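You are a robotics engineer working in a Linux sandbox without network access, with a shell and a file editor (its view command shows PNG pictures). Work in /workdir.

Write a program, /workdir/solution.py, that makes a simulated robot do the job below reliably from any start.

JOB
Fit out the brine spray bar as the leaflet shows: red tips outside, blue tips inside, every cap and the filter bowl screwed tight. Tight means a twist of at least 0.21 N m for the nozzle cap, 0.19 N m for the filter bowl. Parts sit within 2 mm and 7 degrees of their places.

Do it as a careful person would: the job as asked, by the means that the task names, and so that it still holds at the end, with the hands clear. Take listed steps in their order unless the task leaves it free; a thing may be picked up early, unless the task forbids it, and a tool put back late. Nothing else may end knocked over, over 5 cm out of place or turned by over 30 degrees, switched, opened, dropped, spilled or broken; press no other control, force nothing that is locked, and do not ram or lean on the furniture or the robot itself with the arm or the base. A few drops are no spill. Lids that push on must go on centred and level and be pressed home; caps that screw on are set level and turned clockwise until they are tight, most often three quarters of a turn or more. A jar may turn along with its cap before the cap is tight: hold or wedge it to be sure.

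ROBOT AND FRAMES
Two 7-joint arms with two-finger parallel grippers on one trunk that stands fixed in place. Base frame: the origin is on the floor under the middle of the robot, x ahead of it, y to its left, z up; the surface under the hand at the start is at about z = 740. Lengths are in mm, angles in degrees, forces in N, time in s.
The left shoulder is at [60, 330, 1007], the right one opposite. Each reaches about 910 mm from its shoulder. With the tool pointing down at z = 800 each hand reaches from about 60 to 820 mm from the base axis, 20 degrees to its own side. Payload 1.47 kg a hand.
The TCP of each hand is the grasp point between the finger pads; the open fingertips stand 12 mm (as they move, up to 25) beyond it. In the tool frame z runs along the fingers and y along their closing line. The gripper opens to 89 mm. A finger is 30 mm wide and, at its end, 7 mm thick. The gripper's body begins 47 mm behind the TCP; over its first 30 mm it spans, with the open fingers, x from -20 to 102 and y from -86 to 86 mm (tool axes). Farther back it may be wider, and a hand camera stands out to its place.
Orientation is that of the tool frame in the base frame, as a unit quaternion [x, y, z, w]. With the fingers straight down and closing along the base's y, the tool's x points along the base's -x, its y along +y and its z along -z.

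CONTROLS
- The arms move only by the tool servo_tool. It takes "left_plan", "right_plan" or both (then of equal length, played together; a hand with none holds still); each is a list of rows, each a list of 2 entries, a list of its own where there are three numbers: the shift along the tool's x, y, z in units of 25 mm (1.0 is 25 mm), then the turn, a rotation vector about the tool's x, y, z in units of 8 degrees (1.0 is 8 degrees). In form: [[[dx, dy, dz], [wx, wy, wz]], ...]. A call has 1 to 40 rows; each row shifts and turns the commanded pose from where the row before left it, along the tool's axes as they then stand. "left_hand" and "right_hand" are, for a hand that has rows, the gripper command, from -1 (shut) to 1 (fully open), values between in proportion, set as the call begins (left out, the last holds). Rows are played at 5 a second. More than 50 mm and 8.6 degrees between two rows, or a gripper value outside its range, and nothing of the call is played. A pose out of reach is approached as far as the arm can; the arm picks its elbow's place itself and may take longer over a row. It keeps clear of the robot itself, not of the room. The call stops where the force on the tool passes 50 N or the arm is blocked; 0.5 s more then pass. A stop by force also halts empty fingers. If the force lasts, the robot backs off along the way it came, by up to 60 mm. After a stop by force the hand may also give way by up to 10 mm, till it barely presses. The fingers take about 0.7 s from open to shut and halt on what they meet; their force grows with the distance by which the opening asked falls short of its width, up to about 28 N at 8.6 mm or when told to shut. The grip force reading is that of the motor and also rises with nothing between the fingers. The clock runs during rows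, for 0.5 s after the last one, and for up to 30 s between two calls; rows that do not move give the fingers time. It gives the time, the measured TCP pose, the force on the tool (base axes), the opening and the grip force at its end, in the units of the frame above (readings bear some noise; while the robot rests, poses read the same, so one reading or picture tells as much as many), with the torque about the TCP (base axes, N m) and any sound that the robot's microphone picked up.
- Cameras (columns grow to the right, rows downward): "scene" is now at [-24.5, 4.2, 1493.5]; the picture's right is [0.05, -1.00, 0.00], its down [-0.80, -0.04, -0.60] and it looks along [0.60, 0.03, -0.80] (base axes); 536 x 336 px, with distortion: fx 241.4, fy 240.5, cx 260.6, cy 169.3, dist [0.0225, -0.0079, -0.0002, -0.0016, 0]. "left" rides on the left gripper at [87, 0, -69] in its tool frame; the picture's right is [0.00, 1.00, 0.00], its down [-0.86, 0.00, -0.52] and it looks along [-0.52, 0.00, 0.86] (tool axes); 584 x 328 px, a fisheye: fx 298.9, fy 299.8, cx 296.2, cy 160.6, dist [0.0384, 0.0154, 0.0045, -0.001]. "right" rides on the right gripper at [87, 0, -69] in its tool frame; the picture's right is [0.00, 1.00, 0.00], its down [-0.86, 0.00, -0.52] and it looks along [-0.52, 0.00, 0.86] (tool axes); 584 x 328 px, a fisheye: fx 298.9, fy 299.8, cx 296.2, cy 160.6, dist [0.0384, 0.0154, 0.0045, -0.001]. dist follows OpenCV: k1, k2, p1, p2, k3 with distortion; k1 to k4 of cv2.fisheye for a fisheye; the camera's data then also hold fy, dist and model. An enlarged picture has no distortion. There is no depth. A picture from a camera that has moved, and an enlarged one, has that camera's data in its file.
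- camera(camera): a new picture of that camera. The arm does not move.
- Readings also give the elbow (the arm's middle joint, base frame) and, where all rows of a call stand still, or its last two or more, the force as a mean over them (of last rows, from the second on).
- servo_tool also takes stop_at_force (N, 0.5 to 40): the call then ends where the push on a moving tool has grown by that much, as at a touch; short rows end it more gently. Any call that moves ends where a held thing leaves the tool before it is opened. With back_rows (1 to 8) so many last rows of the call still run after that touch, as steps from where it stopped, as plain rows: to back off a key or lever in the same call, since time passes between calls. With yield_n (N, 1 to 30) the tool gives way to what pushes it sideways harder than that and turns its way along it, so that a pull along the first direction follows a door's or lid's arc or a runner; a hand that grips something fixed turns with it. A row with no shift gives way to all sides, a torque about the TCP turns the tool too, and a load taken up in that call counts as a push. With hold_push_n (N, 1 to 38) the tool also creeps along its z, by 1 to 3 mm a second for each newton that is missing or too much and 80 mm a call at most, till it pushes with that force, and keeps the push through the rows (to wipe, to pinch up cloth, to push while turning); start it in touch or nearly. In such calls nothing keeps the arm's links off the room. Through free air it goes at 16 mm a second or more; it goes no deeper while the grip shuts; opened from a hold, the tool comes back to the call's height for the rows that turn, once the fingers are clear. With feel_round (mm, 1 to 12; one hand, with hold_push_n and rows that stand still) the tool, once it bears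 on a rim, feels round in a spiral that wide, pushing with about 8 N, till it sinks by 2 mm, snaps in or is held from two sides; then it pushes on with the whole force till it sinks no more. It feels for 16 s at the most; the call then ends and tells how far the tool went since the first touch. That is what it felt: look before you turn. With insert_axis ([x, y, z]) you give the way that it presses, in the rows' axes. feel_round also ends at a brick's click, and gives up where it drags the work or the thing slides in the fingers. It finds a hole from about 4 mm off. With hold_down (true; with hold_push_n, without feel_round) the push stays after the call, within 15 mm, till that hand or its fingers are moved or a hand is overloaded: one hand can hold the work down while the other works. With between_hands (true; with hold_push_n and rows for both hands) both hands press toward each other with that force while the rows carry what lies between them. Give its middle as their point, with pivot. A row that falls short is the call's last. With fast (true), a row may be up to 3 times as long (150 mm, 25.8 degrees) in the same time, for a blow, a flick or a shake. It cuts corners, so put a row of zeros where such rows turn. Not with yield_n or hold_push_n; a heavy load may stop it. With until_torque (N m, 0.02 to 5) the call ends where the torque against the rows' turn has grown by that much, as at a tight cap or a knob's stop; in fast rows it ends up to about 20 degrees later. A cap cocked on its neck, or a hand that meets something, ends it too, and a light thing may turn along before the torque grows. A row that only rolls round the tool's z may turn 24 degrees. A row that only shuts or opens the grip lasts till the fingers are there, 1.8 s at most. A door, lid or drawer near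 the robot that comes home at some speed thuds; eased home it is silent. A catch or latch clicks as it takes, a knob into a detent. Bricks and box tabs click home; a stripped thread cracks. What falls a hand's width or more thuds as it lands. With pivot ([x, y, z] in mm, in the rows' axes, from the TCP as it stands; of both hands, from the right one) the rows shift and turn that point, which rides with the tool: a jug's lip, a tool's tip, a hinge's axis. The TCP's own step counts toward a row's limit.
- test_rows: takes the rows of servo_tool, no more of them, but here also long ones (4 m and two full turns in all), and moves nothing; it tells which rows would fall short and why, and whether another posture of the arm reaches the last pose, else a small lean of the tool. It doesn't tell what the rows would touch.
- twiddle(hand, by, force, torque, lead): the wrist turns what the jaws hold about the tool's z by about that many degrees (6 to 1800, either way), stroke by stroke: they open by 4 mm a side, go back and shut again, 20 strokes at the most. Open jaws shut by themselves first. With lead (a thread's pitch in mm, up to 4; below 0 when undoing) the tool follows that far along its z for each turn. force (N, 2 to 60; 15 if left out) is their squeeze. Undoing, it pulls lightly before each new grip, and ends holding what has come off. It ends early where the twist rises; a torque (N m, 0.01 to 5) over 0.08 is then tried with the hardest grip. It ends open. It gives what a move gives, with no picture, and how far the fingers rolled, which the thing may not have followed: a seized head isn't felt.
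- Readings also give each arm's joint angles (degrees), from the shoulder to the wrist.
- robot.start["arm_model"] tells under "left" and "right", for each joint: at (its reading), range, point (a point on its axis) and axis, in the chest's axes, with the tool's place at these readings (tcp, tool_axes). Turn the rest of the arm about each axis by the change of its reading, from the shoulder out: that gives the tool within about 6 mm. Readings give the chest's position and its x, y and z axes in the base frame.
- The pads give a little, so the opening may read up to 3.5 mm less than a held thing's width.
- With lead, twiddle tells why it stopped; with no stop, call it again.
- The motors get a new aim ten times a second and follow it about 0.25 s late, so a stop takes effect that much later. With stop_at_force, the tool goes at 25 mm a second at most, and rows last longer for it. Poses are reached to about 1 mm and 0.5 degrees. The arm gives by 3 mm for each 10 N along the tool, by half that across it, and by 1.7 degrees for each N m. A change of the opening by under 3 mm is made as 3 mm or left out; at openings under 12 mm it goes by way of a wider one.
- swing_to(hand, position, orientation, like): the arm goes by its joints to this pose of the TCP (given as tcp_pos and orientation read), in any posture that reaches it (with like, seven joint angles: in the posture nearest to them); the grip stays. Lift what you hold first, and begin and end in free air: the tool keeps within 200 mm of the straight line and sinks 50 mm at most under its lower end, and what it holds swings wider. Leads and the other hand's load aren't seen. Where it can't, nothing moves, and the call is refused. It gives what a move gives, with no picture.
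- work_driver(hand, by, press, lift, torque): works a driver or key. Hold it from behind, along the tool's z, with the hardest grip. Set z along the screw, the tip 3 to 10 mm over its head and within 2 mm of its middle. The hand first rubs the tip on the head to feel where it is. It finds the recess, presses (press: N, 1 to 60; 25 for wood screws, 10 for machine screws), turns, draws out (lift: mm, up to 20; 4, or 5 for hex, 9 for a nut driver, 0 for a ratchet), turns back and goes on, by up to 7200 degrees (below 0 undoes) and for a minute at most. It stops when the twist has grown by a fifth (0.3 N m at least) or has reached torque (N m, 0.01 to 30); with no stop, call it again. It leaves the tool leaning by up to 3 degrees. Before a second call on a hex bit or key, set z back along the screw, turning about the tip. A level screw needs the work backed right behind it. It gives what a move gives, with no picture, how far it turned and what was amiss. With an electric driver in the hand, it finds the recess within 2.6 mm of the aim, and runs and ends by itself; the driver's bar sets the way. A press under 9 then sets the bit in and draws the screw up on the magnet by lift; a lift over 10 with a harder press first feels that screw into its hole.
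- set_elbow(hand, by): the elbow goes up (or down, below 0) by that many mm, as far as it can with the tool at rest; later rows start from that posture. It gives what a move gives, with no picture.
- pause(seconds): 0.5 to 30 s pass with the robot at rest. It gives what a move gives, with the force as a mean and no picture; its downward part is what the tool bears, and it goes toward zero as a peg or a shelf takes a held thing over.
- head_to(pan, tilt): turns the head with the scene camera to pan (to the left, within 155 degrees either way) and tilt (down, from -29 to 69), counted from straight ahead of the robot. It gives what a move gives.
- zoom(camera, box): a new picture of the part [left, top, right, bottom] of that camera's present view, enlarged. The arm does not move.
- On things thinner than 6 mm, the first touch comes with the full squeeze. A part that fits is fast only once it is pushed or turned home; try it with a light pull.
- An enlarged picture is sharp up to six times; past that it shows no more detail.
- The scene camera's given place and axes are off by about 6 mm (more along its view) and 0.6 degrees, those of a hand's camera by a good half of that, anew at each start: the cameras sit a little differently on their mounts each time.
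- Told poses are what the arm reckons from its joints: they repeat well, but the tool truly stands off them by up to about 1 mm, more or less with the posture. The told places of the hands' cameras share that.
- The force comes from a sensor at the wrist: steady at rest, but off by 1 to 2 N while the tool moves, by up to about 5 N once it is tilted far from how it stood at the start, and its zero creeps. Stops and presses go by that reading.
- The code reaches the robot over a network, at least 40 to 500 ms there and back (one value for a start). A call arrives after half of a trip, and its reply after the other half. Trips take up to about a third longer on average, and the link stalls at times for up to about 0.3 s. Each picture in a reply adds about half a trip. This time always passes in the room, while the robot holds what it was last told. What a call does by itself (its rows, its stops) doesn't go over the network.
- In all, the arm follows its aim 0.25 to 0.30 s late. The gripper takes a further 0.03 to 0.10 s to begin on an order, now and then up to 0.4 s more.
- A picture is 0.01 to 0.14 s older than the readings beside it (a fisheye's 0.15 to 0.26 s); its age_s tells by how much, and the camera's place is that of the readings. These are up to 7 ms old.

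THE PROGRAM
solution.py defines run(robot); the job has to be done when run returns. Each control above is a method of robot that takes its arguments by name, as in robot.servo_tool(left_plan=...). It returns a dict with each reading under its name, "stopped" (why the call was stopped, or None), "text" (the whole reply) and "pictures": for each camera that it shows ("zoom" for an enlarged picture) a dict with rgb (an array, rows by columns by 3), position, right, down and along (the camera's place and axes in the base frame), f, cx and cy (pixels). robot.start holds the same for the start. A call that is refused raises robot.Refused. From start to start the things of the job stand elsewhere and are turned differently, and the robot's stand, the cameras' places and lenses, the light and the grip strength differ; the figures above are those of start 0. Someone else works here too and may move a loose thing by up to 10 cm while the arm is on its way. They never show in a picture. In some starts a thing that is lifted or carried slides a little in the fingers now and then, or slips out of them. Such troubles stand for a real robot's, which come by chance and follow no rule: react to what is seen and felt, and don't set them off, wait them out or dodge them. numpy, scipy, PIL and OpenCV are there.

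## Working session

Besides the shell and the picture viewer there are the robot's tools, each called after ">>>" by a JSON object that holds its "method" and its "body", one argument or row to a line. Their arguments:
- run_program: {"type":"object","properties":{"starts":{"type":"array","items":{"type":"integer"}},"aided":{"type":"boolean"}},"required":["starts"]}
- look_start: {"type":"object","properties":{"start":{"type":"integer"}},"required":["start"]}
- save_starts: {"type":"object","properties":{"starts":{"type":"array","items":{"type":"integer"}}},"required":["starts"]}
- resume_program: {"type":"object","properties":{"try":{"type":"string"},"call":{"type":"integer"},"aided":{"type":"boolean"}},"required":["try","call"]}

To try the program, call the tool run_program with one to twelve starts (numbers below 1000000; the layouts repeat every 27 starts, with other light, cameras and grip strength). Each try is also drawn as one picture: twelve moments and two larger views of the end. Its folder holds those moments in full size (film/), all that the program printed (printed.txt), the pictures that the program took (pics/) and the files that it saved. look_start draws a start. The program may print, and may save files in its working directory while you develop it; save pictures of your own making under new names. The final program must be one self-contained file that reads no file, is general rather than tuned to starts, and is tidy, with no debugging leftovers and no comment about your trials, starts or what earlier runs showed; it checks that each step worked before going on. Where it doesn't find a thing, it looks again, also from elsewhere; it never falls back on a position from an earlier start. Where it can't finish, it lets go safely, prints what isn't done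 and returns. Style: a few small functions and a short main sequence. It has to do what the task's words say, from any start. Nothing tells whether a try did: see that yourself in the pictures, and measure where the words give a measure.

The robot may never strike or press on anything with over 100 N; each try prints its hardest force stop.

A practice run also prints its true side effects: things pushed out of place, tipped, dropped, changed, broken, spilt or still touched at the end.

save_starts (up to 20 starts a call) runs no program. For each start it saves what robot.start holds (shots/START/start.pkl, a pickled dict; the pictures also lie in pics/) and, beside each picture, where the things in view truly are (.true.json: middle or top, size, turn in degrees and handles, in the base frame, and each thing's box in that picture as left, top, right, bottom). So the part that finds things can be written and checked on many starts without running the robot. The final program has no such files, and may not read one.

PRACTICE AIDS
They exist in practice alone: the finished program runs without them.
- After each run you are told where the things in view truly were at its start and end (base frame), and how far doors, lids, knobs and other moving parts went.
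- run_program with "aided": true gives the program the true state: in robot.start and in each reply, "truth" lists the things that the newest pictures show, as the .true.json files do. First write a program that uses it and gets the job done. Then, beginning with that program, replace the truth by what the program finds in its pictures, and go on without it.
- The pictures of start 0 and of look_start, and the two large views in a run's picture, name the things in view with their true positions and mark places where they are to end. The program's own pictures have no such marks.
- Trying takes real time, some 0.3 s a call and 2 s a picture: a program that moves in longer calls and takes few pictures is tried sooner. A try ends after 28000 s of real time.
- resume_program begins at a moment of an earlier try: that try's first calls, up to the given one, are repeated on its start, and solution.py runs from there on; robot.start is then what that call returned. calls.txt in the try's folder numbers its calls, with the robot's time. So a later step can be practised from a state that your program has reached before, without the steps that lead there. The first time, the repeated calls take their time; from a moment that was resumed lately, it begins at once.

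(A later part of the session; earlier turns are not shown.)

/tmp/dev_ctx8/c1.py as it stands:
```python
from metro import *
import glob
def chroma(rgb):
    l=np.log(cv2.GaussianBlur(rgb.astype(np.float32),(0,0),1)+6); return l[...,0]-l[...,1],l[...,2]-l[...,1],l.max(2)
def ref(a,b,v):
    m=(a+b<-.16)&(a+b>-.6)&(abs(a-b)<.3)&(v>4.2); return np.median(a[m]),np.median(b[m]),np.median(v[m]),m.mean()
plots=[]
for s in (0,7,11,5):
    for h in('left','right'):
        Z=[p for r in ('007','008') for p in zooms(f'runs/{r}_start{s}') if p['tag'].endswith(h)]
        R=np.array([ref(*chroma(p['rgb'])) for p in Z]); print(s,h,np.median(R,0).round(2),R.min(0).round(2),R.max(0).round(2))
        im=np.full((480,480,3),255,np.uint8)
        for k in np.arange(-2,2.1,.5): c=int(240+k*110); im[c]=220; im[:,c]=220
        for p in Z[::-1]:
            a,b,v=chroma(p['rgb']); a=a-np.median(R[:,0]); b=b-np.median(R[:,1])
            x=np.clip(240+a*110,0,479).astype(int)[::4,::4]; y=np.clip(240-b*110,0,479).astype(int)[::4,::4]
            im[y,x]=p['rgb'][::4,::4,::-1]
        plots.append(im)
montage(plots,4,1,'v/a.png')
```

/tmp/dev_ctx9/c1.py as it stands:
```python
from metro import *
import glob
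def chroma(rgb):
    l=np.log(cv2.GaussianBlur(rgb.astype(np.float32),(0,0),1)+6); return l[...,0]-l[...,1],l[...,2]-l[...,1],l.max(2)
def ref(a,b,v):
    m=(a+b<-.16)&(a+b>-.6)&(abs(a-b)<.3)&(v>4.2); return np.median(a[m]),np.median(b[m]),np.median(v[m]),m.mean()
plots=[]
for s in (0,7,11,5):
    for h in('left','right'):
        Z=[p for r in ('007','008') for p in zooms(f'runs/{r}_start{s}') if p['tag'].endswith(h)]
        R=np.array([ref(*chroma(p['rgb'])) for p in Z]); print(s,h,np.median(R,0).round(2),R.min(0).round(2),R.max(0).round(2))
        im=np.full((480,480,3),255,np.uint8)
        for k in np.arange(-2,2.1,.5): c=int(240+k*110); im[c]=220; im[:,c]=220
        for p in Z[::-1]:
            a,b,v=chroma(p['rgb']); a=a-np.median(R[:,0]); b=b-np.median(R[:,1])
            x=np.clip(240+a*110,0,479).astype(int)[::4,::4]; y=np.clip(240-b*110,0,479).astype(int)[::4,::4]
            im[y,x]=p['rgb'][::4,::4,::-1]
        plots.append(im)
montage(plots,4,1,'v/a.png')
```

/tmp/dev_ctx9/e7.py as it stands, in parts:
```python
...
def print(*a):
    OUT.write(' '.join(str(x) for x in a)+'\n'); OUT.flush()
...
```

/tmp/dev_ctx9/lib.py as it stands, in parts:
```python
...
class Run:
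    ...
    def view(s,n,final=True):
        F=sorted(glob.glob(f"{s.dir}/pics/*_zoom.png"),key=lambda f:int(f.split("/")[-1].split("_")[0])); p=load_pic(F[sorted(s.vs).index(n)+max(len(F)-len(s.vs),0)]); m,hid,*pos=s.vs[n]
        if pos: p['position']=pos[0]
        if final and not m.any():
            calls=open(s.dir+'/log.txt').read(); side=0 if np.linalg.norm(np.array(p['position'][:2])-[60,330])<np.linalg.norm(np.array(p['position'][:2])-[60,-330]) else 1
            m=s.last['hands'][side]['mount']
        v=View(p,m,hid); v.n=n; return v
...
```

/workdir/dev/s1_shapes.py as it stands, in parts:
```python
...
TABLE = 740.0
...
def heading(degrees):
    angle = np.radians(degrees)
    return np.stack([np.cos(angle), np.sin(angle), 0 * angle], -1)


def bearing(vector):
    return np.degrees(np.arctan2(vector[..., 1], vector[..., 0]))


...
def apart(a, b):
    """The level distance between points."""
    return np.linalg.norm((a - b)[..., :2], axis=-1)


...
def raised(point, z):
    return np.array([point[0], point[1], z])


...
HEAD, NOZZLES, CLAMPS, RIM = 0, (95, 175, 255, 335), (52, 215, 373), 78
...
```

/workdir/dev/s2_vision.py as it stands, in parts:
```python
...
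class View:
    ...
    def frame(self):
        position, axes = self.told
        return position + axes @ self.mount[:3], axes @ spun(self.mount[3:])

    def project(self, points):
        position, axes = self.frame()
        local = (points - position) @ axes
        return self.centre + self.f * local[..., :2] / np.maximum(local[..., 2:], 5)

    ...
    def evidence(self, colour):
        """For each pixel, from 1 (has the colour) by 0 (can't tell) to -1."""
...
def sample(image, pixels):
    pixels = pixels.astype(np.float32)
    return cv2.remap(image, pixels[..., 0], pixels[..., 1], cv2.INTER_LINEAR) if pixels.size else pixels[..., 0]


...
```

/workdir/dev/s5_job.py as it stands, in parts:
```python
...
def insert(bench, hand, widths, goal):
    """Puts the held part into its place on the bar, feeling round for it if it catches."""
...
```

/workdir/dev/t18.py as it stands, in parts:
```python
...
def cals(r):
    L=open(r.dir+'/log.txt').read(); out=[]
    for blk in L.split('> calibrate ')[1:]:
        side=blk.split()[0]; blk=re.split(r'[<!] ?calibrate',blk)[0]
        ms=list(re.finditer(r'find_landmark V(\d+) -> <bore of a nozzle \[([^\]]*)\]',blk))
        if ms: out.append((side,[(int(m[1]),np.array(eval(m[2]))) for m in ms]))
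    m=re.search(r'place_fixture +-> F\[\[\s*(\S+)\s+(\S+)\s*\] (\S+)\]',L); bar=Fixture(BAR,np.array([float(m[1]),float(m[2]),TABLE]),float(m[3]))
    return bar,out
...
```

```bash
cd /workdir; export OMP_NUM_THREADS=1; cat > /tmp/c2.py <<'E'
import sys; sys.path.insert(0,'dev')
from t18 import *
rs=np.arange(6.5,11.6,.2); out={}
for g in ('038_start32','038_start40','038_start36'):
    r=Run(g); bar,cs=cals(r)
    for side,items in dict(cs).items():
        h=r.dumps[min(r.dumps)]['hands'][side=='right']
        for n,c in items:
            v=r.view(n,final=False); v.mount=h['mount']; x=min(h['seats'],key=lambda x:apart(h['seats'][x],c)); c=raised(h['seats'][x],TABLE+RIM); b=bearing(c-v.frame()[0]); e=v.evidence('shade')
            for name,a in (('far',np.arange(-40,41,10)),('side',[-100,-90,-80,80,90,100]),('near',np.arange(140,221,10))):
                P=sample(e,v.project(c+rs[:,None,None]*heading(b+np.array(a))[None])).mean(1); out.setdefault(name,[]).append(P)
print('r    ',' '.join(f'{x:4.1f}' for x in rs[1:]-.1))
for k,v in out.items(): print(f'{k:5}',' '.join(f'{100*x:4.0f}' for x in np.diff(np.mean(v,0))))
E
python3 /tmp/c2.py
```

```text
r      6.6  6.8  7.0  7.2  7.4  7.6  7.8  8.0  8.2  8.4  8.6  8.8  9.0  9.2  9.4  9.6  9.8 10.0 10.2 10.4 10.6 10.8 11.0 11.2 11.4
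far     -0    0    0    1    3    7   17   27   24   14    6    3    5    9   10    7    3    1    2    5   15   17   10    4    1
side    -2   -4   -4   -3   -0    5   11   11    9   10   12   13    9    5    1   -1   -2   -0    3    7   16   14   12    8    3
near     0    1    3    5   13   26   38   38   24   11    4    1    1    1   -0   -3   -5   -3   -1   -2   -3   -3   -1    0    0
```

```bash
cd /workdir && ls dev && wc -l dev/s*.py && cat dev/build.sh && cat dev/s2_vision.py
```

```text
base.py
build.sh
c1.py
cam.py
e1.py
e10.py
e11.py
e2.py
e3.py
e4.py
e5.py
e6.py
e7.py
e8.py
e9.py
ed.py
exp.py
lg
lib.py
m1.py
m2.py
m3.py
m3b.py
m4.py
m5.py
m6.py
m7.py
m8.py
metro.py
mot.py
resume.py
s1_shapes.py
s2_vision.py
s3_hand.py
s4_plan.py
s5_job.py
show.py
t1.py
t10.py
t11.py
t12.py
t13.py
t14.py
t15.py
t16.py
t17.py
t18.py
t2.py
t3.py
t4.py
t5.py
t6.py
t7.py
t8.py
t9.py
tail.py
truths.py
x0.npy
x1.py
x2.py
x3.npy
x3b.npy
x4.py
x5.py
x6.py
x7.py
x8.py
xr.py
xs.py
  201 dev/s1_shapes.py
  354 dev/s2_vision.py
  196 dev/s3_hand.py
  332 dev/s4_plan.py
  411 dev/s5_job.py
   10 dev/show.py
 1504 total
#!/bin/bash
# build.sh [final | experiment.py]
cd /workdir
if [ "$1" = final ]; then cat dev/s[0-9]_*.py > solution.py; else cat dev/s[0-9]_*.py dev/tail.py $1 > solution.py; fi
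python3 -m py_compile solution.py && wc -l solution.py
# ---------------------------------------------------------------- seeing

# Each colour is a set of bounds (p, q, least, softness) on p * log(R/G) + q * log(B/G), with the table at zero,
# and a mix of R, G and B that rises toward it.
COLOURS = {
    'red': ([(1, 0, 0.5, 0.2), (0, 1, -0.27, 0.08)], (1, -1.3, 0)),
    'blue': ([(-1, 1, 0.6, 0.2), (0, 1, 0.2, 0.1)], (-1.3, 0, 1)),
    'green': ([(-1, 0, 0.25, 0.12), (0, -1, -0.1, 0.08)], (-1, 1, 0)),
    'yellow': ([(-1, -1, 0.18, 0.1), (1, 0, 0.03, 0.06)], (0.5, 0.5, -1)),
    'wood': ([(1, 0, 0.16, 0.04), (0, -1, 0.05, 0.04), (1, 1, -0.2, 0.06)], None),
    'grey': ([(1, 1, 0.1, 0.05), (1, -1, -0.16, 0.05), (-1, 1, -0.2, 0.05)], (1.2, -1.9, 1.2)),
    'table': ([(1, 1, -0.16, 0.05), (-1, -1, -0.1, 0.05), (1, -1, -0.12, 0.05), (-1, 1, -0.13, 0.05)], None),
}


class View:
    """An enlarged picture. The mount holds the camera's shift and turn from its told place, in its own axes."""

    def __init__(self, picture, mount, hidden=()):
        self.rgb = picture['rgb'].astype(np.float32)
        self.f, self.centre = picture['f'], np.array([picture['cx'], picture['cy']])
        self.told = np.array(picture['position']), np.array([picture[k] for k in ('right', 'down', 'along')]).T
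        self.mount, self.hidden = mount, hidden
        logs = np.log(cv2.GaussianBlur(self.rgb, (0, 0), 0.8) + 6)
        a, b, value = logs[..., 0] - logs[..., 1], logs[..., 2] - logs[..., 1], logs.max(2)
        table = (a + b < -0.16) & (a + b > -0.5) & (abs(a - b) < 0.2) & (value > 4.1)
        usual = (-0.11, -0.14, 5.0)
        tint = [np.median(c[table]) for c in (a, b, value)] if table.mean() > 0.05 else usual
        self.a, self.b, self.value = a - tint[0], b - tint[1], value - tint[2]
        self.blind = self.cover(hidden, 3).astype(np.float32)
        self.balanced = self.rgb * np.exp(-np.array([tint[0], 0, tint[1]]) - tint[2]).astype(np.float32)

    def frame(self):
        position, axes = self.told
        return position + axes @ self.mount[:3], axes @ spun(self.mount[3:])

    def project(self, points):
        position, axes = self.frame()
        local = (points - position) @ axes
        return self.centre + self.f * local[..., :2] / np.maximum(local[..., 2:], 5)

    def ground(self, pixel, z):
        position, axes = self.frame()
        ray = axes @ np.append((pixel - self.centre) / self.f, 1)
        return position + ray * (z - position[2]) / ray[2]

    def scale(self, point):
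        """Pixels to a millimetre at a point."""
        position, axes = self.frame()
        return self.f / max((point - position) @ axes[:, 2], 5)

    def fill(self, image, points, value, corner=0):
        pixels = np.clip(self.project(points) - corner, -6e4, 6e4)
        pixels += 0.5 * unit(pixels.mean(0) - pixels + 1e-9)
        cv2.fillConvexPoly(image, cv2.convexHull((pixels * 16).astype(np.int32)), value, shift=4)

    def cover(self, solids, margin=0):
        """The pixels that convex solids take up."""
        image = np.zeros(self.value.shape, np.uint8)
        for points in solids:
            self.fill(image, points, 1)
        return cv2.dilate(image, np.ones((2 * margin + 1,) * 2, np.uint8)) > 0

    def evidence(self, colour):
        """For each pixel, from 1 (has the colour) by 0 (can't tell) to -1."""
        lit = np.clip((self.value + 1.0) / 0.3, 0, 1)
        if colour == 'shade':
            image = np.minimum(self.value, -0.7)
        elif colour == 'dim':
            image = np.clip((-0.35 - self.value) / 0.15, -1, 1)
        elif colour == 'black':
            image = np.clip(np.minimum(-0.5 - self.value, 2 * (self.a + self.b + 0.05)) / 0.15, -1, 1)
        else:
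            bounds = [(p * self.a + q * self.b - least) / soft for p, q, least, soft in COLOURS[colour][0]]
            image = np.clip(np.min(bounds, 0), -1, 1)
            image = image * np.where((image > 0) & (colour not in ('grey', 'table')), self.value > -2, lit)
        return np.where(self.cover(self.hidden), 0, image).astype(np.float32)

    def strength(self, colour):
        """A picture whose steepest rise lies on the edge of things of that colour."""
        return -self.value if colour == 'shade' else self.balanced @ np.array(COLOURS[colour][1], np.float32)


def sample(image, pixels):
    pixels = pixels.astype(np.float32)
    return cv2.remap(image, pixels[..., 0], pixels[..., 1], cv2.INTER_LINEAR) if pixels.size else pixels[..., 0]


def locate(views, marks, middle, span, step, yaws):
    """Finds where marks (x, y, z over the table, colour, weight) suit the pictures best: origin, yaw, score."""
    extent = max(np.hypot(mark[0], mark[1]) for mark in marks)
    inner, outer = int(span / step), int((span + extent) / step) + 2
    steps = np.arange(-outer, outer + 1) * step
    grid = np.stack(np.meshgrid(steps, steps, [0.0], indexing='ij'), -1)[:, :, 0] + raised(middle, TABLE)
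    maps = {}
    for z, colour in {mark[2:4] for mark in marks}:
        layers = np.array([sample(view.evidence(colour), view.project(grid + UP * z)) for view in views])
        maps[z, colour] = cv2.blur(layers.sum(0) / np.maximum((layers != 0).sum(0), 1).astype(np.float32), (3, 3))
    best, size = (None, 0, -np.inf), 2 * inner + 1
    for yaw in yaws:
        offsets = np.rint(np.array([mark[:2] for mark in marks]) @ spun(yaw * UP)[:2, :2].T / step).astype(int)
        total = np.zeros((size, size), np.float32)
        for (i, j), mark in zip(offsets + outer - inner, marks):
            total += mark[4] * maps[mark[2:4]][i:i + size, j:j + size]
        i, j = np.unravel_index(total.argmax(), total.shape)
        if total[i, j] > best[2]:
            best = grid[i + outer - inner, j + outer - inner], yaw, total[i, j]
    return best[0], best[1], best[2] / sum(abs(mark[4]) for mark in marks)


BAR_MARKS = ([(x, y, 60, 'black', 1) for x, y in ((0, 0), (14, 0), (-14, 0), (0, 14), (0, -14))]
             + [(x, y, z, 'black', 1) for x in NOZZLES for y, z in ((0, 76), (-9, 48), (9, 48))]
             + [(x, y, 48, 'green', 1) for x in CLAMPS for y in (-10, 0, 10)]
             + [(x, 0, 44, 'green', -1) for x in (135, 295)] + [(x, 0, 44, 'table', -1) for x in (135, 295)]
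             + [(x, y, 0, 'table', 0.5) for x in (0, 135, 295, 400) for y in (-75, 95)])
BLOCK_MARKS = [(x * (90 + d * end), y * (22 + d * (not end)), 18, 'wood', -np.sign(d))
               for d in (-12, -3, 3, 12) for side in (-1, 1)
               for x, y, end in [(x, side, False) for x in (-0.95, -0.5, 0, 0.5, 0.95)]
               + [(side, y, True) for y in (-0.6, 0, 0.6)]]
LEAFLET_MARKS = ([(x, y, 0, 'table', w) for x in range(-200, 201, 50) for y, w in ((-20, 1), (-5, 1))]
                 + [(x, z / 2, z, 'grey', 1) for x in range(-200, 201, 50) for z in (6, 20)]
                 + [(side * x, z / 2, z, 'grey', w) for side in (-1, 1) for z in (10, 30, 50)
                    for x, w in ((190, 1), (204, 1), (216, -1), (230, -1))])


def place_fixture(views, boxes, marks, middle, span, yaws):
    """A coarse search, then a fine one; None if the thing isn't there."""
    origin, yaw, _ = locate(views, marks, middle, span, 5, yaws)
    origin, yaw, score = locate(views, marks, origin, 20, 1.5, yaw + np.arange(-3, 3.1, 0.5))
    return Fixture(boxes, origin, yaw) if score > 0.55 else None


def paint(view, part, corner=0, shape=None):
    """The part's surfaces as the view would show them."""
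    image = np.zeros(shape or view.value.shape, np.uint8)
    sight = view.frame()[0] - part.at(0)
    eye, kind = sight @ part.axis, part.kind
    for r0, h0, r1, h1, surface in sorted(kind.pieces, key=lambda p: -abs(eye - (p[1] + p[3]) / 2)):
        view.fill(image, np.vstack([part.ring(r0, h0), part.ring(r1, h1)]), surface, corner)
    if eye > kind.length or (kind is CAP and unit(sight) @ part.axis < -0.75):
        view.fill(image, part.ring(kind.disc[0], kind.length), kind.disc[1], corner)
    elif eye < 0 and kind is SCREEN:
        view.fill(image, part.ring(kind.disc[0], 0), kind.disc[1], corner)
    return image


def window(image, corner, shape):
    """A part of a picture, with zeros beyond its edge."""
    return cv2.warpAffine(image, np.float32([[1, 0, -corner[0]], [0, 1, -corner[1]]]), shape[::-1],
                          flags=cv2.INTER_NEAREST)


def slide(view, part, colour, grey, span):
    """Shifts a part on its level to where it explains the evidence best; its score is the area explained."""
    pixels = view.project(part.hull())
    corner = np.floor(pixels.min(0)).astype(int)
    shape = tuple(np.ceil(pixels.max(0) - corner + 1).astype(int)[::-1])
    pad, surfaces = int(span * view.scale(part.middle)), paint(view, part, corner, shape)
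    around = (shape[0] + 2 * pad, shape[1] + 2 * pad)
    total = sum(cv2.matchTemplate(window(image, corner - pad, around), weights.astype(np.float32), cv2.TM_CCORR)
                for image, weights in ((colour, (surfaces == COLOURED) - 0.5 * (surfaces > COLOURED)),
                                       (grey, 0.5 * (surfaces == GREY))))
    _, score, _, place = cv2.minMaxLoc(total)
    middle = view.ground(view.project(part.middle) + place - pad, part.middle[2])
    return replace(part, middle=middle, score=score)


def outline(view, part):
    """Points on the edge of a part's coloured surfaces, with their outward normals in the picture."""
    kind, sight = part.kind, view.frame()[0] - part.middle
    rings = {p[i:i + 2] for p in kind.pieces for i in (0, 2)} | {(kind.disc[0], kind.length)}
    points = [part.ring(r, h) for r, h in rings]
    tangents = [np.cross(part.axis, ring - part.middle) for ring in points]
    toward = sight - part.axis * (sight @ part.axis)
    distance = np.linalg.norm(toward) + 1e-6
    for r0, h0, r1, h1, _ in kind.pieces:
        cosine = (r0 + (r1 - r0) / (h1 - h0) * (sight @ part.axis + kind.length / 2 - h0)) / distance
        for side in (-1, 1) if abs(cosine) < 1 else ():
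            spoke = (cosine * toward + side * np.sqrt(1 - cosine ** 2) * np.cross(part.axis, toward)) / distance
            ends = part.at(h0) + r0 * spoke, part.at(h1) + r1 * spoke
            points.append(np.linspace(*ends, int((h1 - h0) / kind.radius * 6) + 3)[1:-1])
            tangents.append(np.tile(ends[1] - ends[0], (len(points[-1]), 1)))
    points = np.vstack(points)
    pixels = view.project(points)
    normals = unit(view.project(points + 0.1 * unit(np.vstack(tangents))) - pixels + 1e-9) @ [[0, 1], [-1, 0]]
    surfaces = paint(view, part)
    sides = [np.clip(np.rint(pixels + side * 2 * normals).astype(int), 0, np.array(surfaces.shape[::-1]) - 1)
             for side in (-1, 1)]
    back, front = [surfaces[p[:, 1], p[:, 0]] for p in sides]
    keep = ((back == COLOURED) != (front == COLOURED)) & (back != HOLLOW) & (front != HOLLOW)
    return points[keep], (normals * np.where(back == COLOURED, 1, -1)[:, None])[keep]


def find_edges(view, colour, points, normals, span):
    """Looks along the normals for where the colour falls off: points, normals and pixels of the edges found."""
    if len(points) == 0:
        return points, normals, normals
    pixels, reach = view.project(points), max(span * view.scale(points[0]), 3.5)
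    steps = np.arange(-reach - 3, reach + 3, 0.25)
    lines = pixels[:, None] + steps[:, None] * normals[:, None]
    sideways = (normals @ [[0, 1], [-1, 0]])[:, None]

    def falling(image):
        profile = np.mean([sample(image, lines + k * sideways) for k in (-2, -1, 0, 1, 2)], 0)
        return -4 * gaussian_filter1d(profile, 4, axis=1, order=1, mode='nearest')

    fall = falling(view.strength(colour))
    if colour == 'grey':
        fall = (fall + abs(falling(view.value))) * (sample(view.blind, lines) == 0)
    index = (fall * np.exp(-0.5 * (steps / reach) ** 2)).argmax(1)
    found = pixels + steps[index, None] * normals
    inside = ((lines[:, [0, -1]] > 2) & (lines[:, [0, -1]] < np.array(view.blind.shape[::-1]) - 3)).all((1, 2))
    good = inside & (abs(steps[index]) < reach) & (fall[np.arange(len(fall)), index] > 0.012)
    return points[good], normals[good], found[good]


def refine(view, part, give, sway, axes=np.eye(3), spans=(3, 1.5, 0.8, 0.5), lowest=0):
    """Fits a part's outline to the picture. Along the axes it may move by about give and turn by about sway.

    What lies below lowest to begin with is hidden. The score is the share of the outline that lies on an edge.
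    """
    state, fitted, share = np.zeros(6), part, 0.0
    prior = np.diag(1 / np.array([*give, *sway], float) ** 2)
    for span in spans:
        wanted, normals = outline(view, fitted)
        visible = wanted[:, 2] - fitted.middle[2] > lowest - part.middle[2]
        visible &= sample(view.blind, view.project(wanted)[None])[0] == 0
        points, normals, pixels = find_edges(view, part.kind.colour, wanted[visible], normals[visible], span)
        if len(points) < 8:
            return replace(fitted, score=0.0)
        scale, now = view.scale(fitted.middle), view.project(points)
        errors = ((pixels - now) * normals).sum(1) / scale
        by_shift = np.stack([((view.project(points + 0.1 * a) - now) * normals).sum(1) for a in axes.T], 1) * 10 / scale
        slopes = np.hstack([by_shift, np.radians(np.cross((points - fitted.middle) @ axes, by_shift))])
        noise, change = max(0.15, 0.7 / scale, part.kind.radius / 90), np.zeros(6)
        for tolerance in np.geomspace(max(span, noise), max(span / 5, noise), 6):
            weights = 0.2 / noise ** 2 / (1 + ((errors - slopes @ change) / tolerance) ** 2) ** 2
            change = np.linalg.solve(slopes.T * weights @ slopes + prior, slopes.T @ (weights * errors) - prior @ state)
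        state += change
        share = (abs(errors - slopes @ change) < 2.5 * noise).sum() / visible.sum()
        fitted = replace(part, middle=part.middle + axes @ state[:3], axis=spun(axes @ state[3:]) @ part.axis)
    return replace(fitted, score=share)


def shown(view, part, blind):
    """The share of a part that a view can show."""
    return sample((~blind).astype(np.float32), view.project(part.hull())[None]).mean()


def surroundings(view, part):
    """Masks of a part's coloured surfaces and of a band round the part."""
    surfaces, scale = paint(view, part), view.scale(part.middle)
    distance = cv2.distanceTransform((surfaces == 0).astype(np.uint8), cv2.DIST_L2, 3) - 1 - scale
    return surfaces == COLOURED, (distance > 0) & (distance < (3 + part.kind.radius / 3) * scale)


def likeness(view, part, colour):
    """Up to 1: how well a part's surfaces have its colour, and their surroundings don't."""
    inside, band = surroundings(view, part)
    return (colour[inside] > 0).sum() / (inside.sum() + 1) - (colour[band] > 0).sum() / (band.sum() + 1)


def recognise(view, kinds, pixel, colour, grey):
    """The part, at rest on the table, that explains a patch of colour best. In doubt it stands upright."""
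    guesses = []
    for kind in kinds:
        poses = rest_poses(kind, view.ground(pixel, TABLE + kind.length / 2))
        first = [slide(view, part, colour, grey, kind.length * 0.6) for part in poses]
        best = first[:2] + sorted(first[2:], key=lambda part: -part.score)[:4]
        guesses += [slide(view, part, colour, grey, 4) for part in best]
    if BOWL in kinds:
        fits = [refine(view, part, (6, 6, 0.1), (0.2, 0.2, 15), spans=(8, 4, 2, 1)) for part in guesses]
        return max(fits, key=lambda part: part.score)
    doubt = 0.02 + 0.3 / view.scale(guesses[0].middle) ** 2
    best = max(guesses, key=lambda part: part.score + abs(part.score) * doubt * (part.tilt < 1))
    twins = [replace(best, axis=best.axis * [-1, -1, 1])] if best.kind.rights and 30 < best.tilt < 150 else []
    return max((refine(view, part, (3, 3, 0.1), (0.2, 0.2, 10)) for part in [best] + twins), key=lambda fit: fit.score)


def beyond(table):
    """The pixels outside the outline of the table's."""
    image, points = np.ones(table.shape, np.uint8), cv2.findNonZero(cv2.erode(table.astype(np.uint8), np.ones((7, 7))))
    return image > 0 if points is None else cv2.fillConvexPoly(image, cv2.convexHull(points), 0) > 0


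def detect(view, solids):
    """The parts that lie on the table in a view. Solids are known things that may hide them or mimic them."""
    covered, table, parts = view.cover([*solids, *view.hidden], 1), view.evidence('table') > 0, []
    known = covered | beyond(table)
    grey = np.maximum(view.evidence('grey'), view.evidence('dim').clip(-1, 0.3)) * ~known
    for name in dict.fromkeys(kind.colour for kind in KINDS):
        colour, strength = view.evidence(name) * (covered | ~known | (name != 'grey')), view.strength(name)
        fresh = (colour > 0.3) & ~known
        for _ in range(25):
            _, labels, stats, middles = cv2.connectedComponentsWithStats(fresh.astype(np.uint8))
            if len(stats) < 2:
                break
            index = stats[1:, cv2.CC_STAT_AREA].argmax() + 1
            patch, scale = labels == index, view.scale(view.ground(middles[index], TABLE))
            border = (cv2.dilate(patch.astype(np.uint8), np.ones((15, 15))) > 0) & ~patch & ~known
            fits = (600 if name == 'grey' else 25) < patch.sum() / scale ** 2 < 9000
            if fits and 0.4 < scale < 9 and table[border].sum() > 0.25 * border.sum():
                level = 5 * strength / np.percentile(strength[patch], 90) - 1.8
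                keen = colour if name == 'grey' else np.clip(np.minimum(colour, level), -1, 1).astype(np.float32)
                keen = np.where(known, np.maximum(keen * (name not in ('green', 'grey')), -0.05), keen)
                part = recognise(view, [kind for kind in KINDS if kind.colour == name], middles[index], keen, grey)
                band, spot = surroundings(view, part)[1] & ~known, view.cover([part.hull()], int(scale + 1))
                edges, part.score = part.score * shown(view, part, covered), likeness(view, part, colour)
                sure = edges > 0.6 and part.score > 0.25 if part.kind is BOWL else part.score > 0.4
                if sure and table[band].sum() > 0.45 * band.sum() and (spot & patch).any():
                    parts.append(part)
                    colour[spot], patch = 0, spot
            fresh &= ~patch
    return parts


def find_landmark(view, mark):
    """A bore or a standing part, within 15 mm of where it is thought to be."""
    if mark.kind is BORE:
        steps = np.arange(-120, 121) * 0.2
        grid = np.stack(np.meshgrid(steps, steps, [0.0]), -1)[:, :, 0]
        outside = np.linalg.norm(grid[74:-74, 74:-74], axis=2) - BORE.radius
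        ring = outside * np.exp(-0.5 * (outside / 0.3) ** 2)
        ring -= abs(ring) * ring.sum() / abs(ring).sum()
        image = sample(view.evidence('shade'), view.project(mark.middle + grid))
        column, row = cv2.minMaxLoc(cv2.matchTemplate(image, ring.astype(np.float32), cv2.TM_CCORR))[3]
        mark = replace(mark, middle=mark.middle + grid[row + 46, column + 46])
    else:
        mark = slide(view, mark, view.evidence(mark.kind.colour), view.evidence('grey'), 15)
    return refine(view, mark, (2, 2, 2), (0.1, 0.1, 0.1), spans=(1, 0.6, 0.5))


def adjust(mount, sightings):
    """Sets a camera's mount so that its sightings (view, number, landmark, height) agree. Gives each number's place."""
    if len(sightings) < 4:
        raise Trouble('a hand camera saw too few landmarks')
    edges, starts = [], {number: mark.middle[:2] for _, number, mark, _ in sightings}
    for view, number, mark, z in sightings:
        points, normals, pixels = find_edges(view, mark.kind.colour, *outline(view, mark), 0.5)
        edges.append((view, number, points - mark.middle + UP * z, normals / view.scale(mark.middle), pixels))

    def places(values):
        return dict(zip(starts, values[6:].reshape(-1, 2)))

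    def misfit(values):
        mount[:] = values[:6]
        errors = [((view.project(points + raised(places(values)[number], 0)) - pixels) * normals).sum(1)
                  for view, number, points, normals, pixels in edges]
        return np.append(0.2 * np.arcsinh(np.concatenate(errors) / 0.2), mount / np.repeat([3, 0.25], 3))

    best = least_squares(misfit, np.append(mount, list(starts.values()))).x
    if np.median(abs(misfit(best))) > 0.3:
        raise Trouble('the views of a hand camera do not agree')
    return places(best)
```

```bash
cd /workdir && cat dev/s1_shapes.py && cat dev/t18.py && cat /tmp/c1.py
```

```text
"""Fits out the brine spray bar: strainers, red tips, blue tips, caps, filter screen, filter bowl.

Lengths are in mm and angles in degrees, in the base frame unless a comment says otherwise.
"""
import heapq
from collections import Counter
from dataclasses import dataclass, replace
from functools import lru_cache
from itertools import chain, product

import cv2
import numpy as np
from scipy.ndimage import gaussian_filter1d
from scipy.optimize import least_squares
from scipy.spatial.transform import Rotation

TABLE = 740.0
UP = np.array([0.0, 0.0, 1.0])


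class Trouble(Exception):
    """A step did not work out."""


# ---------------------------------------------------------------- shapes

def unit(vector):
    return vector / np.linalg.norm(vector, axis=-1, keepdims=True)


def heading(degrees):
    angle = np.radians(degrees)
    return np.stack([np.cos(angle), np.sin(angle), 0 * angle], -1)


def bearing(vector):
    return np.degrees(np.arctan2(vector[..., 1], vector[..., 0]))


def spun(vector):
    """The rotation matrix of a rotation vector in degrees."""
    return Rotation.from_rotvec(vector, degrees=True).as_matrix()


def apart(a, b):
    """The level distance between points."""
    return np.linalg.norm((a - b)[..., :2], axis=-1)


def wrapped(degrees):
    return (degrees + 180) % 360 - 180


def raised(point, z):
    return np.array([point[0], point[1], z])


def corners(boxes):
    """The eight corners of each box (x0, x1, y0, y1, z0, z1)."""
    return np.array([[(x, y, z) for x in b[0:2] for y in b[2:4] for z in b[4:6]] for b in boxes], float)


COLOURED, GREY, HOLLOW = 1, 2, 3


@dataclass(frozen=True)
class Kind:
    """A part as it stands when fitted. Heights count from its foot; mouth, seat and home from the table."""
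    name: str
    colour: str
    pieces: tuple           # cone pieces: lower radius, lower height, upper radius, upper height, surface
    disc: tuple             # radius and surface of the disc on its top
    lying: tuple = ()       # on its side: height of its middle over the table and slope of its axis
    holds: tuple = ()       # standing: heights that the pads may hold, and how far the fingertips pass them
    side_holds: tuple = ()  # the same for it on its side
    rights: float = 0       # the tilt from which it drops onto its foot
    topples: float = 30     # the slope of its axis from which it drops onto its side
    mouth: float = 0        # where its foot is when it meets the bar, ...
    seat: float = 0         # ... when the fingers let go, ...
    home: float = 0         # ... and at the end
    proud: float = 1.5      # how much too high it may look in its place
    pitch: float = 0        # of its thread
    screw_hold: tuple = ()  # the hold for turning it

    @property
    def length(self):
        return self.pieces[-1][3]

    @property
    def radius(self):
        return max(max(piece[0], piece[2]) for piece in self.pieces)

    @property
    def thinnest(self):
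        return min(self.length, *(2 * piece[0] for piece in self.pieces))

    def width(self, height):
        return 2 * max(np.interp(height, p[1:4:2], p[0:4:2], 0, 0) for p in self.pieces)


STRAINER = Kind('strainer', 'yellow',
                pieces=((4.7, 0, 5, 2.2, COLOURED), (5, 2.2, 5, 25.6, GREY), (7.5, 25.6, 7.5, 28, COLOURED)),
                disc=(3.5, GREY), lying=(6.4, 5), holds=((27, 7),), side_holds=((27, 4.5),),
                mouth=76, seat=62, home=48, proud=2.5)
RED_TIP = Kind('red tip', 'red',
               pieces=((7.1, 0, 7.5, 2.4, COLOURED), (6, 2.4, 6, 16, COLOURED), (6, 16, 5, 18, COLOURED)),
               disc=(3, GREY), lying=(6.7, -6), holds=((12, 5),), side_holds=((13, 4),),
               rights=25, mouth=78, seat=76, home=76)
BLUE_TIP = replace(RED_TIP, name='blue tip', colour='blue')
CAP = Kind('cap', 'yellow',
           pieces=((15.7, 0, 15.7, 13, COLOURED), (15, 13, 15, 16, COLOURED)),
           disc=(6.5, HOLLOW), lying=(15.8, 0), holds=((10, 7),), side_holds=((8, 7),),
           rights=30, topples=15, mouth=80, seat=71, home=66, proud=3.5, pitch=2, screw_hold=(10, 17))
SCREEN = Kind('filter screen', 'green',
              pieces=((12.5, 0, 12.5, 4, COLOURED), (12, 4, 12, 56, GREY), (12.5, 56, 12.5, 60, COLOURED)),
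              disc=(9.5, HOLLOW), lying=(12.5, 0), holds=((42, 16), (52, 12)), side_holds=((38, 10), (20, 4)),
              mouth=62, seat=52, home=52, proud=2.5)
BOWL = Kind('filter bowl', 'grey',
            pieces=((26.7, 0, 26.7, 16, COLOURED), (25.3, 16, 22.3, 66, COLOURED), (22.3, 66, 18, 68, COLOURED)),
            disc=(1, COLOURED), lying=(25.4, -4), holds=((11, 7),), side_holds=((44, 17), (34, 5), (9, 10)),
            mouth=66, seat=60.5, home=52, proud=4, pitch=2.5, screw_hold=(11, 7))
KINDS = (STRAINER, RED_TIP, BLUE_TIP, CAP, SCREEN, BOWL)
BORE = Kind('bore of a nozzle', 'shade', pieces=((8.08, 0, 8.08, 0.01, COLOURED),), disc=(1, COLOURED))

# Fixed things as boxes in their own frames: x along the thing, z over the table. Boxes with a square foot are round.
HEAD, NOZZLES, CLAMPS, RIM = 0, (95, 175, 255, 335), (52, 215, 373), 78
BAR = ([(-55, -27, -6, 6, 27, 41), (27, 385, -12.5, 12.5, 21, 47), (380, 396, -15, 15, 19, 49),
        (-27, 27, -27, 27, 0, 50), (-22, 22, -22, 22, 50, 63)]
       + [box for x in NOZZLES for box in ((x - 13, x + 13, -17, 17, 17, 51), (x - 11, x + 11, -11, 11, 51, RIM))]
       + [box for x in CLAMPS for box in ((x - 7, x + 7, -18, 18, 0, 52), (x - 9, x + 9, -42, 42, 0, 6))])
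BLOCK = [(-91, 91, -23, 23, 0, 19)]
LEAFLET = [(-215, 215, z / 2 - 3, 200, z, z + 15 + 15 * (z > 45)) for z in (0, 15, 30, 45, *range(60, 270, 30))]


@dataclass
class Fixture:
    """A fixed thing, as it stands on the table."""
    boxes: list
    origin: np.ndarray
    yaw: float

    def world(self, points):
        return self.origin + np.asarray(points, float) @ spun(self.yaw * UP).T

    def columns(self):
        """The room that it takes, seen from above: x, y, yaw, half length, half width, radius and top."""
        for x0, x1, y0, y1, _, z1 in self.boxes:
            x, y, top = self.world([(x0 + x1) / 2, (y0 + y1) / 2, z1])
            length, width = (x1 - x0) / 2, (y1 - y0) / 2
            yield (x, y, 0, 0, 0, width, top) if length == width else (x, y, self.yaw, length, width, 0, top)


@dataclass(eq=False)
class Part:
    """A part of a kind in a pose. Its axis runs from its foot to its top; the score is how well it was seen."""
    kind: Kind
    middle: np.ndarray
    axis: np.ndarray
    score: float = 0.0

    def at(self, height):
        return self.middle + self.axis * (height - self.kind.length / 2)

    @property
    def tilt(self):
        return np.degrees(np.arccos(np.clip(self.axis[2], -1, 1)))

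    @property
    def aloft(self):
        return self.middle[2] > TABLE + 45

    def moved(self, turn, shift):
        return replace(self, middle=turn @ self.middle + shift, axis=turn @ self.axis)

    def ring(self, radius, height, count=48):
        across = unit(np.cross(self.axis, [0.6, 0.64, 0.48]))
        spokes = heading(np.arange(count) * 360 / count)[:, :2] @ [across, np.cross(self.axis, across)]
        return self.at(height) + radius * spokes

    def hull(self):
        return np.vstack([self.ring(r, h, 16) for p in self.kind.pieces for r, h in (p[0:2], p[2:4])])

    def columns(self):
        radius, length, top = self.kind.radius, self.kind.length / 2, self.hull()[:, 2].max()
        shape = (length, radius, 0) if 30 < self.tilt < 150 else (length * np.hypot(*self.axis[:2]), 0, radius)
        yield (*self.middle[:2], bearing(self.axis), *shape, top)


def standing(kind, foot):
    return Part(kind, foot + UP * kind.length / 2, UP)


def rest_poses(kind, place):
    """The ways in which a part can rest on the table."""
    height, slope = kind.lying
    upright = standing(kind, raised(place, TABLE))
    axes = heading(np.arange(0, 360, 15)) * np.cos(np.radians(slope)) + UP * np.sin(np.radians(slope))
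    flipped = [] if kind is SCREEN else [replace(upright, axis=-UP)]
    return [upright] + flipped + [Part(kind, raised(place, TABLE + height), axis) for axis in axes]


# replays calibrations: t18.py SHIFT GLOB...
import sys,re; sys.path.insert(0,'dev')
from lib import *
def cals(r):
    L=open(r.dir+'/log.txt').read(); out=[]
    for blk in L.split('> calibrate ')[1:]:
        side=blk.split()[0]; blk=re.split(r'[<!] ?calibrate',blk)[0]
        ms=list(re.finditer(r'find_landmark V(\d+) -> <bore of a nozzle \[([^\]]*)\]',blk))
        if ms: out.append((side,[(int(m[1]),np.array(eval(m[2]))) for m in ms]))
    m=re.search(r'place_fixture +-> F\[\[\s*(\S+)\s+(\S+)\s*\] (\S+)\]',L); bar=Fixture(BAR,np.array([float(m[1]),float(m[2]),TABLE]),float(m[3]))
    return bar,out
def load(r,bar,items,shift):
    mount=np.zeros(6); views=[]
    for n,c in items:
        v=r.view(n,final=False); v.mount=mount; v.told=(v.told[0]-shift*v.told[1][:,2],v.told[1]); x=min(NOZZLES,key=lambda x:apart(bar.world([x,0,0]),c)); views.append((v,x,Part(BORE,bar.world([x,0,RIM]),UP)))
    return mount,views
if __name__=='__main__':
  for g in sys.argv[2:]:
    for f in sorted(glob.glob(f'/workdir/runs/{g}')):
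        r=Run(f.split('/')[-1]); bar,cs=cals(r)
        for side,items in cs:
            mount,views=load(r,bar,items,float(sys.argv[1])); sc=[]
            for d in range(-20,17,4):
                mount[2]=d; sc.append(np.mean([find_landmark(v,m).score**2 for v,_,m in views]))
            print(r.start,side[0],len(views),' '.join(f'{100*s:3.0f}' for s in sc),f"last {r.last['hands'][side=='right']['mount'][2]:.1f}",flush=True)
import sys; sys.path.insert(0,'dev')
from t18 import *
steps = np.arange(-120, 121) * 0.2
grid = np.stack(np.meshgrid(steps, steps, [0.0]), -1)[:, :, 0]
def tmpl(w):
    o = np.linalg.norm(grid[74:-74, 74:-74], axis=2) - BORE.radius
    ring = o * np.exp(-0.5 * (o / w) ** 2); ring -= abs(ring) * ring.sum() / abs(ring).sum(); return (ring/abs(ring).sum()).astype(np.float32)
R=tmpl(.3)
for g in sys.argv[2:]:
    for f in sorted(glob.glob(f'/workdir/runs/{g}')):
        r=Run(f.split('/')[-1]); bar,cs=cals(r)
        for side,items in dict(cs).items():
            mount,views=load(r,bar,items,float(sys.argv[1])); sc=[]; ev=[v.evidence('shade') for v,_,_ in views]; ds=range(-24,21,4)
            for d in ds:
                mount[2]=d; sc.append(np.mean([cv2.matchTemplate(sample(e,v.project(m.middle+grid)),R,cv2.TM_CCORR).max() for (v,_,m),e in zip(views,ev)]))
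            print(r.start,side[0],f'{len(views):2d}',' '.join(f'{100*s/max(sc):3.0f}' for s in sc),'best',ds[np.argmax(sc)],f"last {r.last['hands'][side=='right']['mount'][2]:.1f}",flush=True)
```

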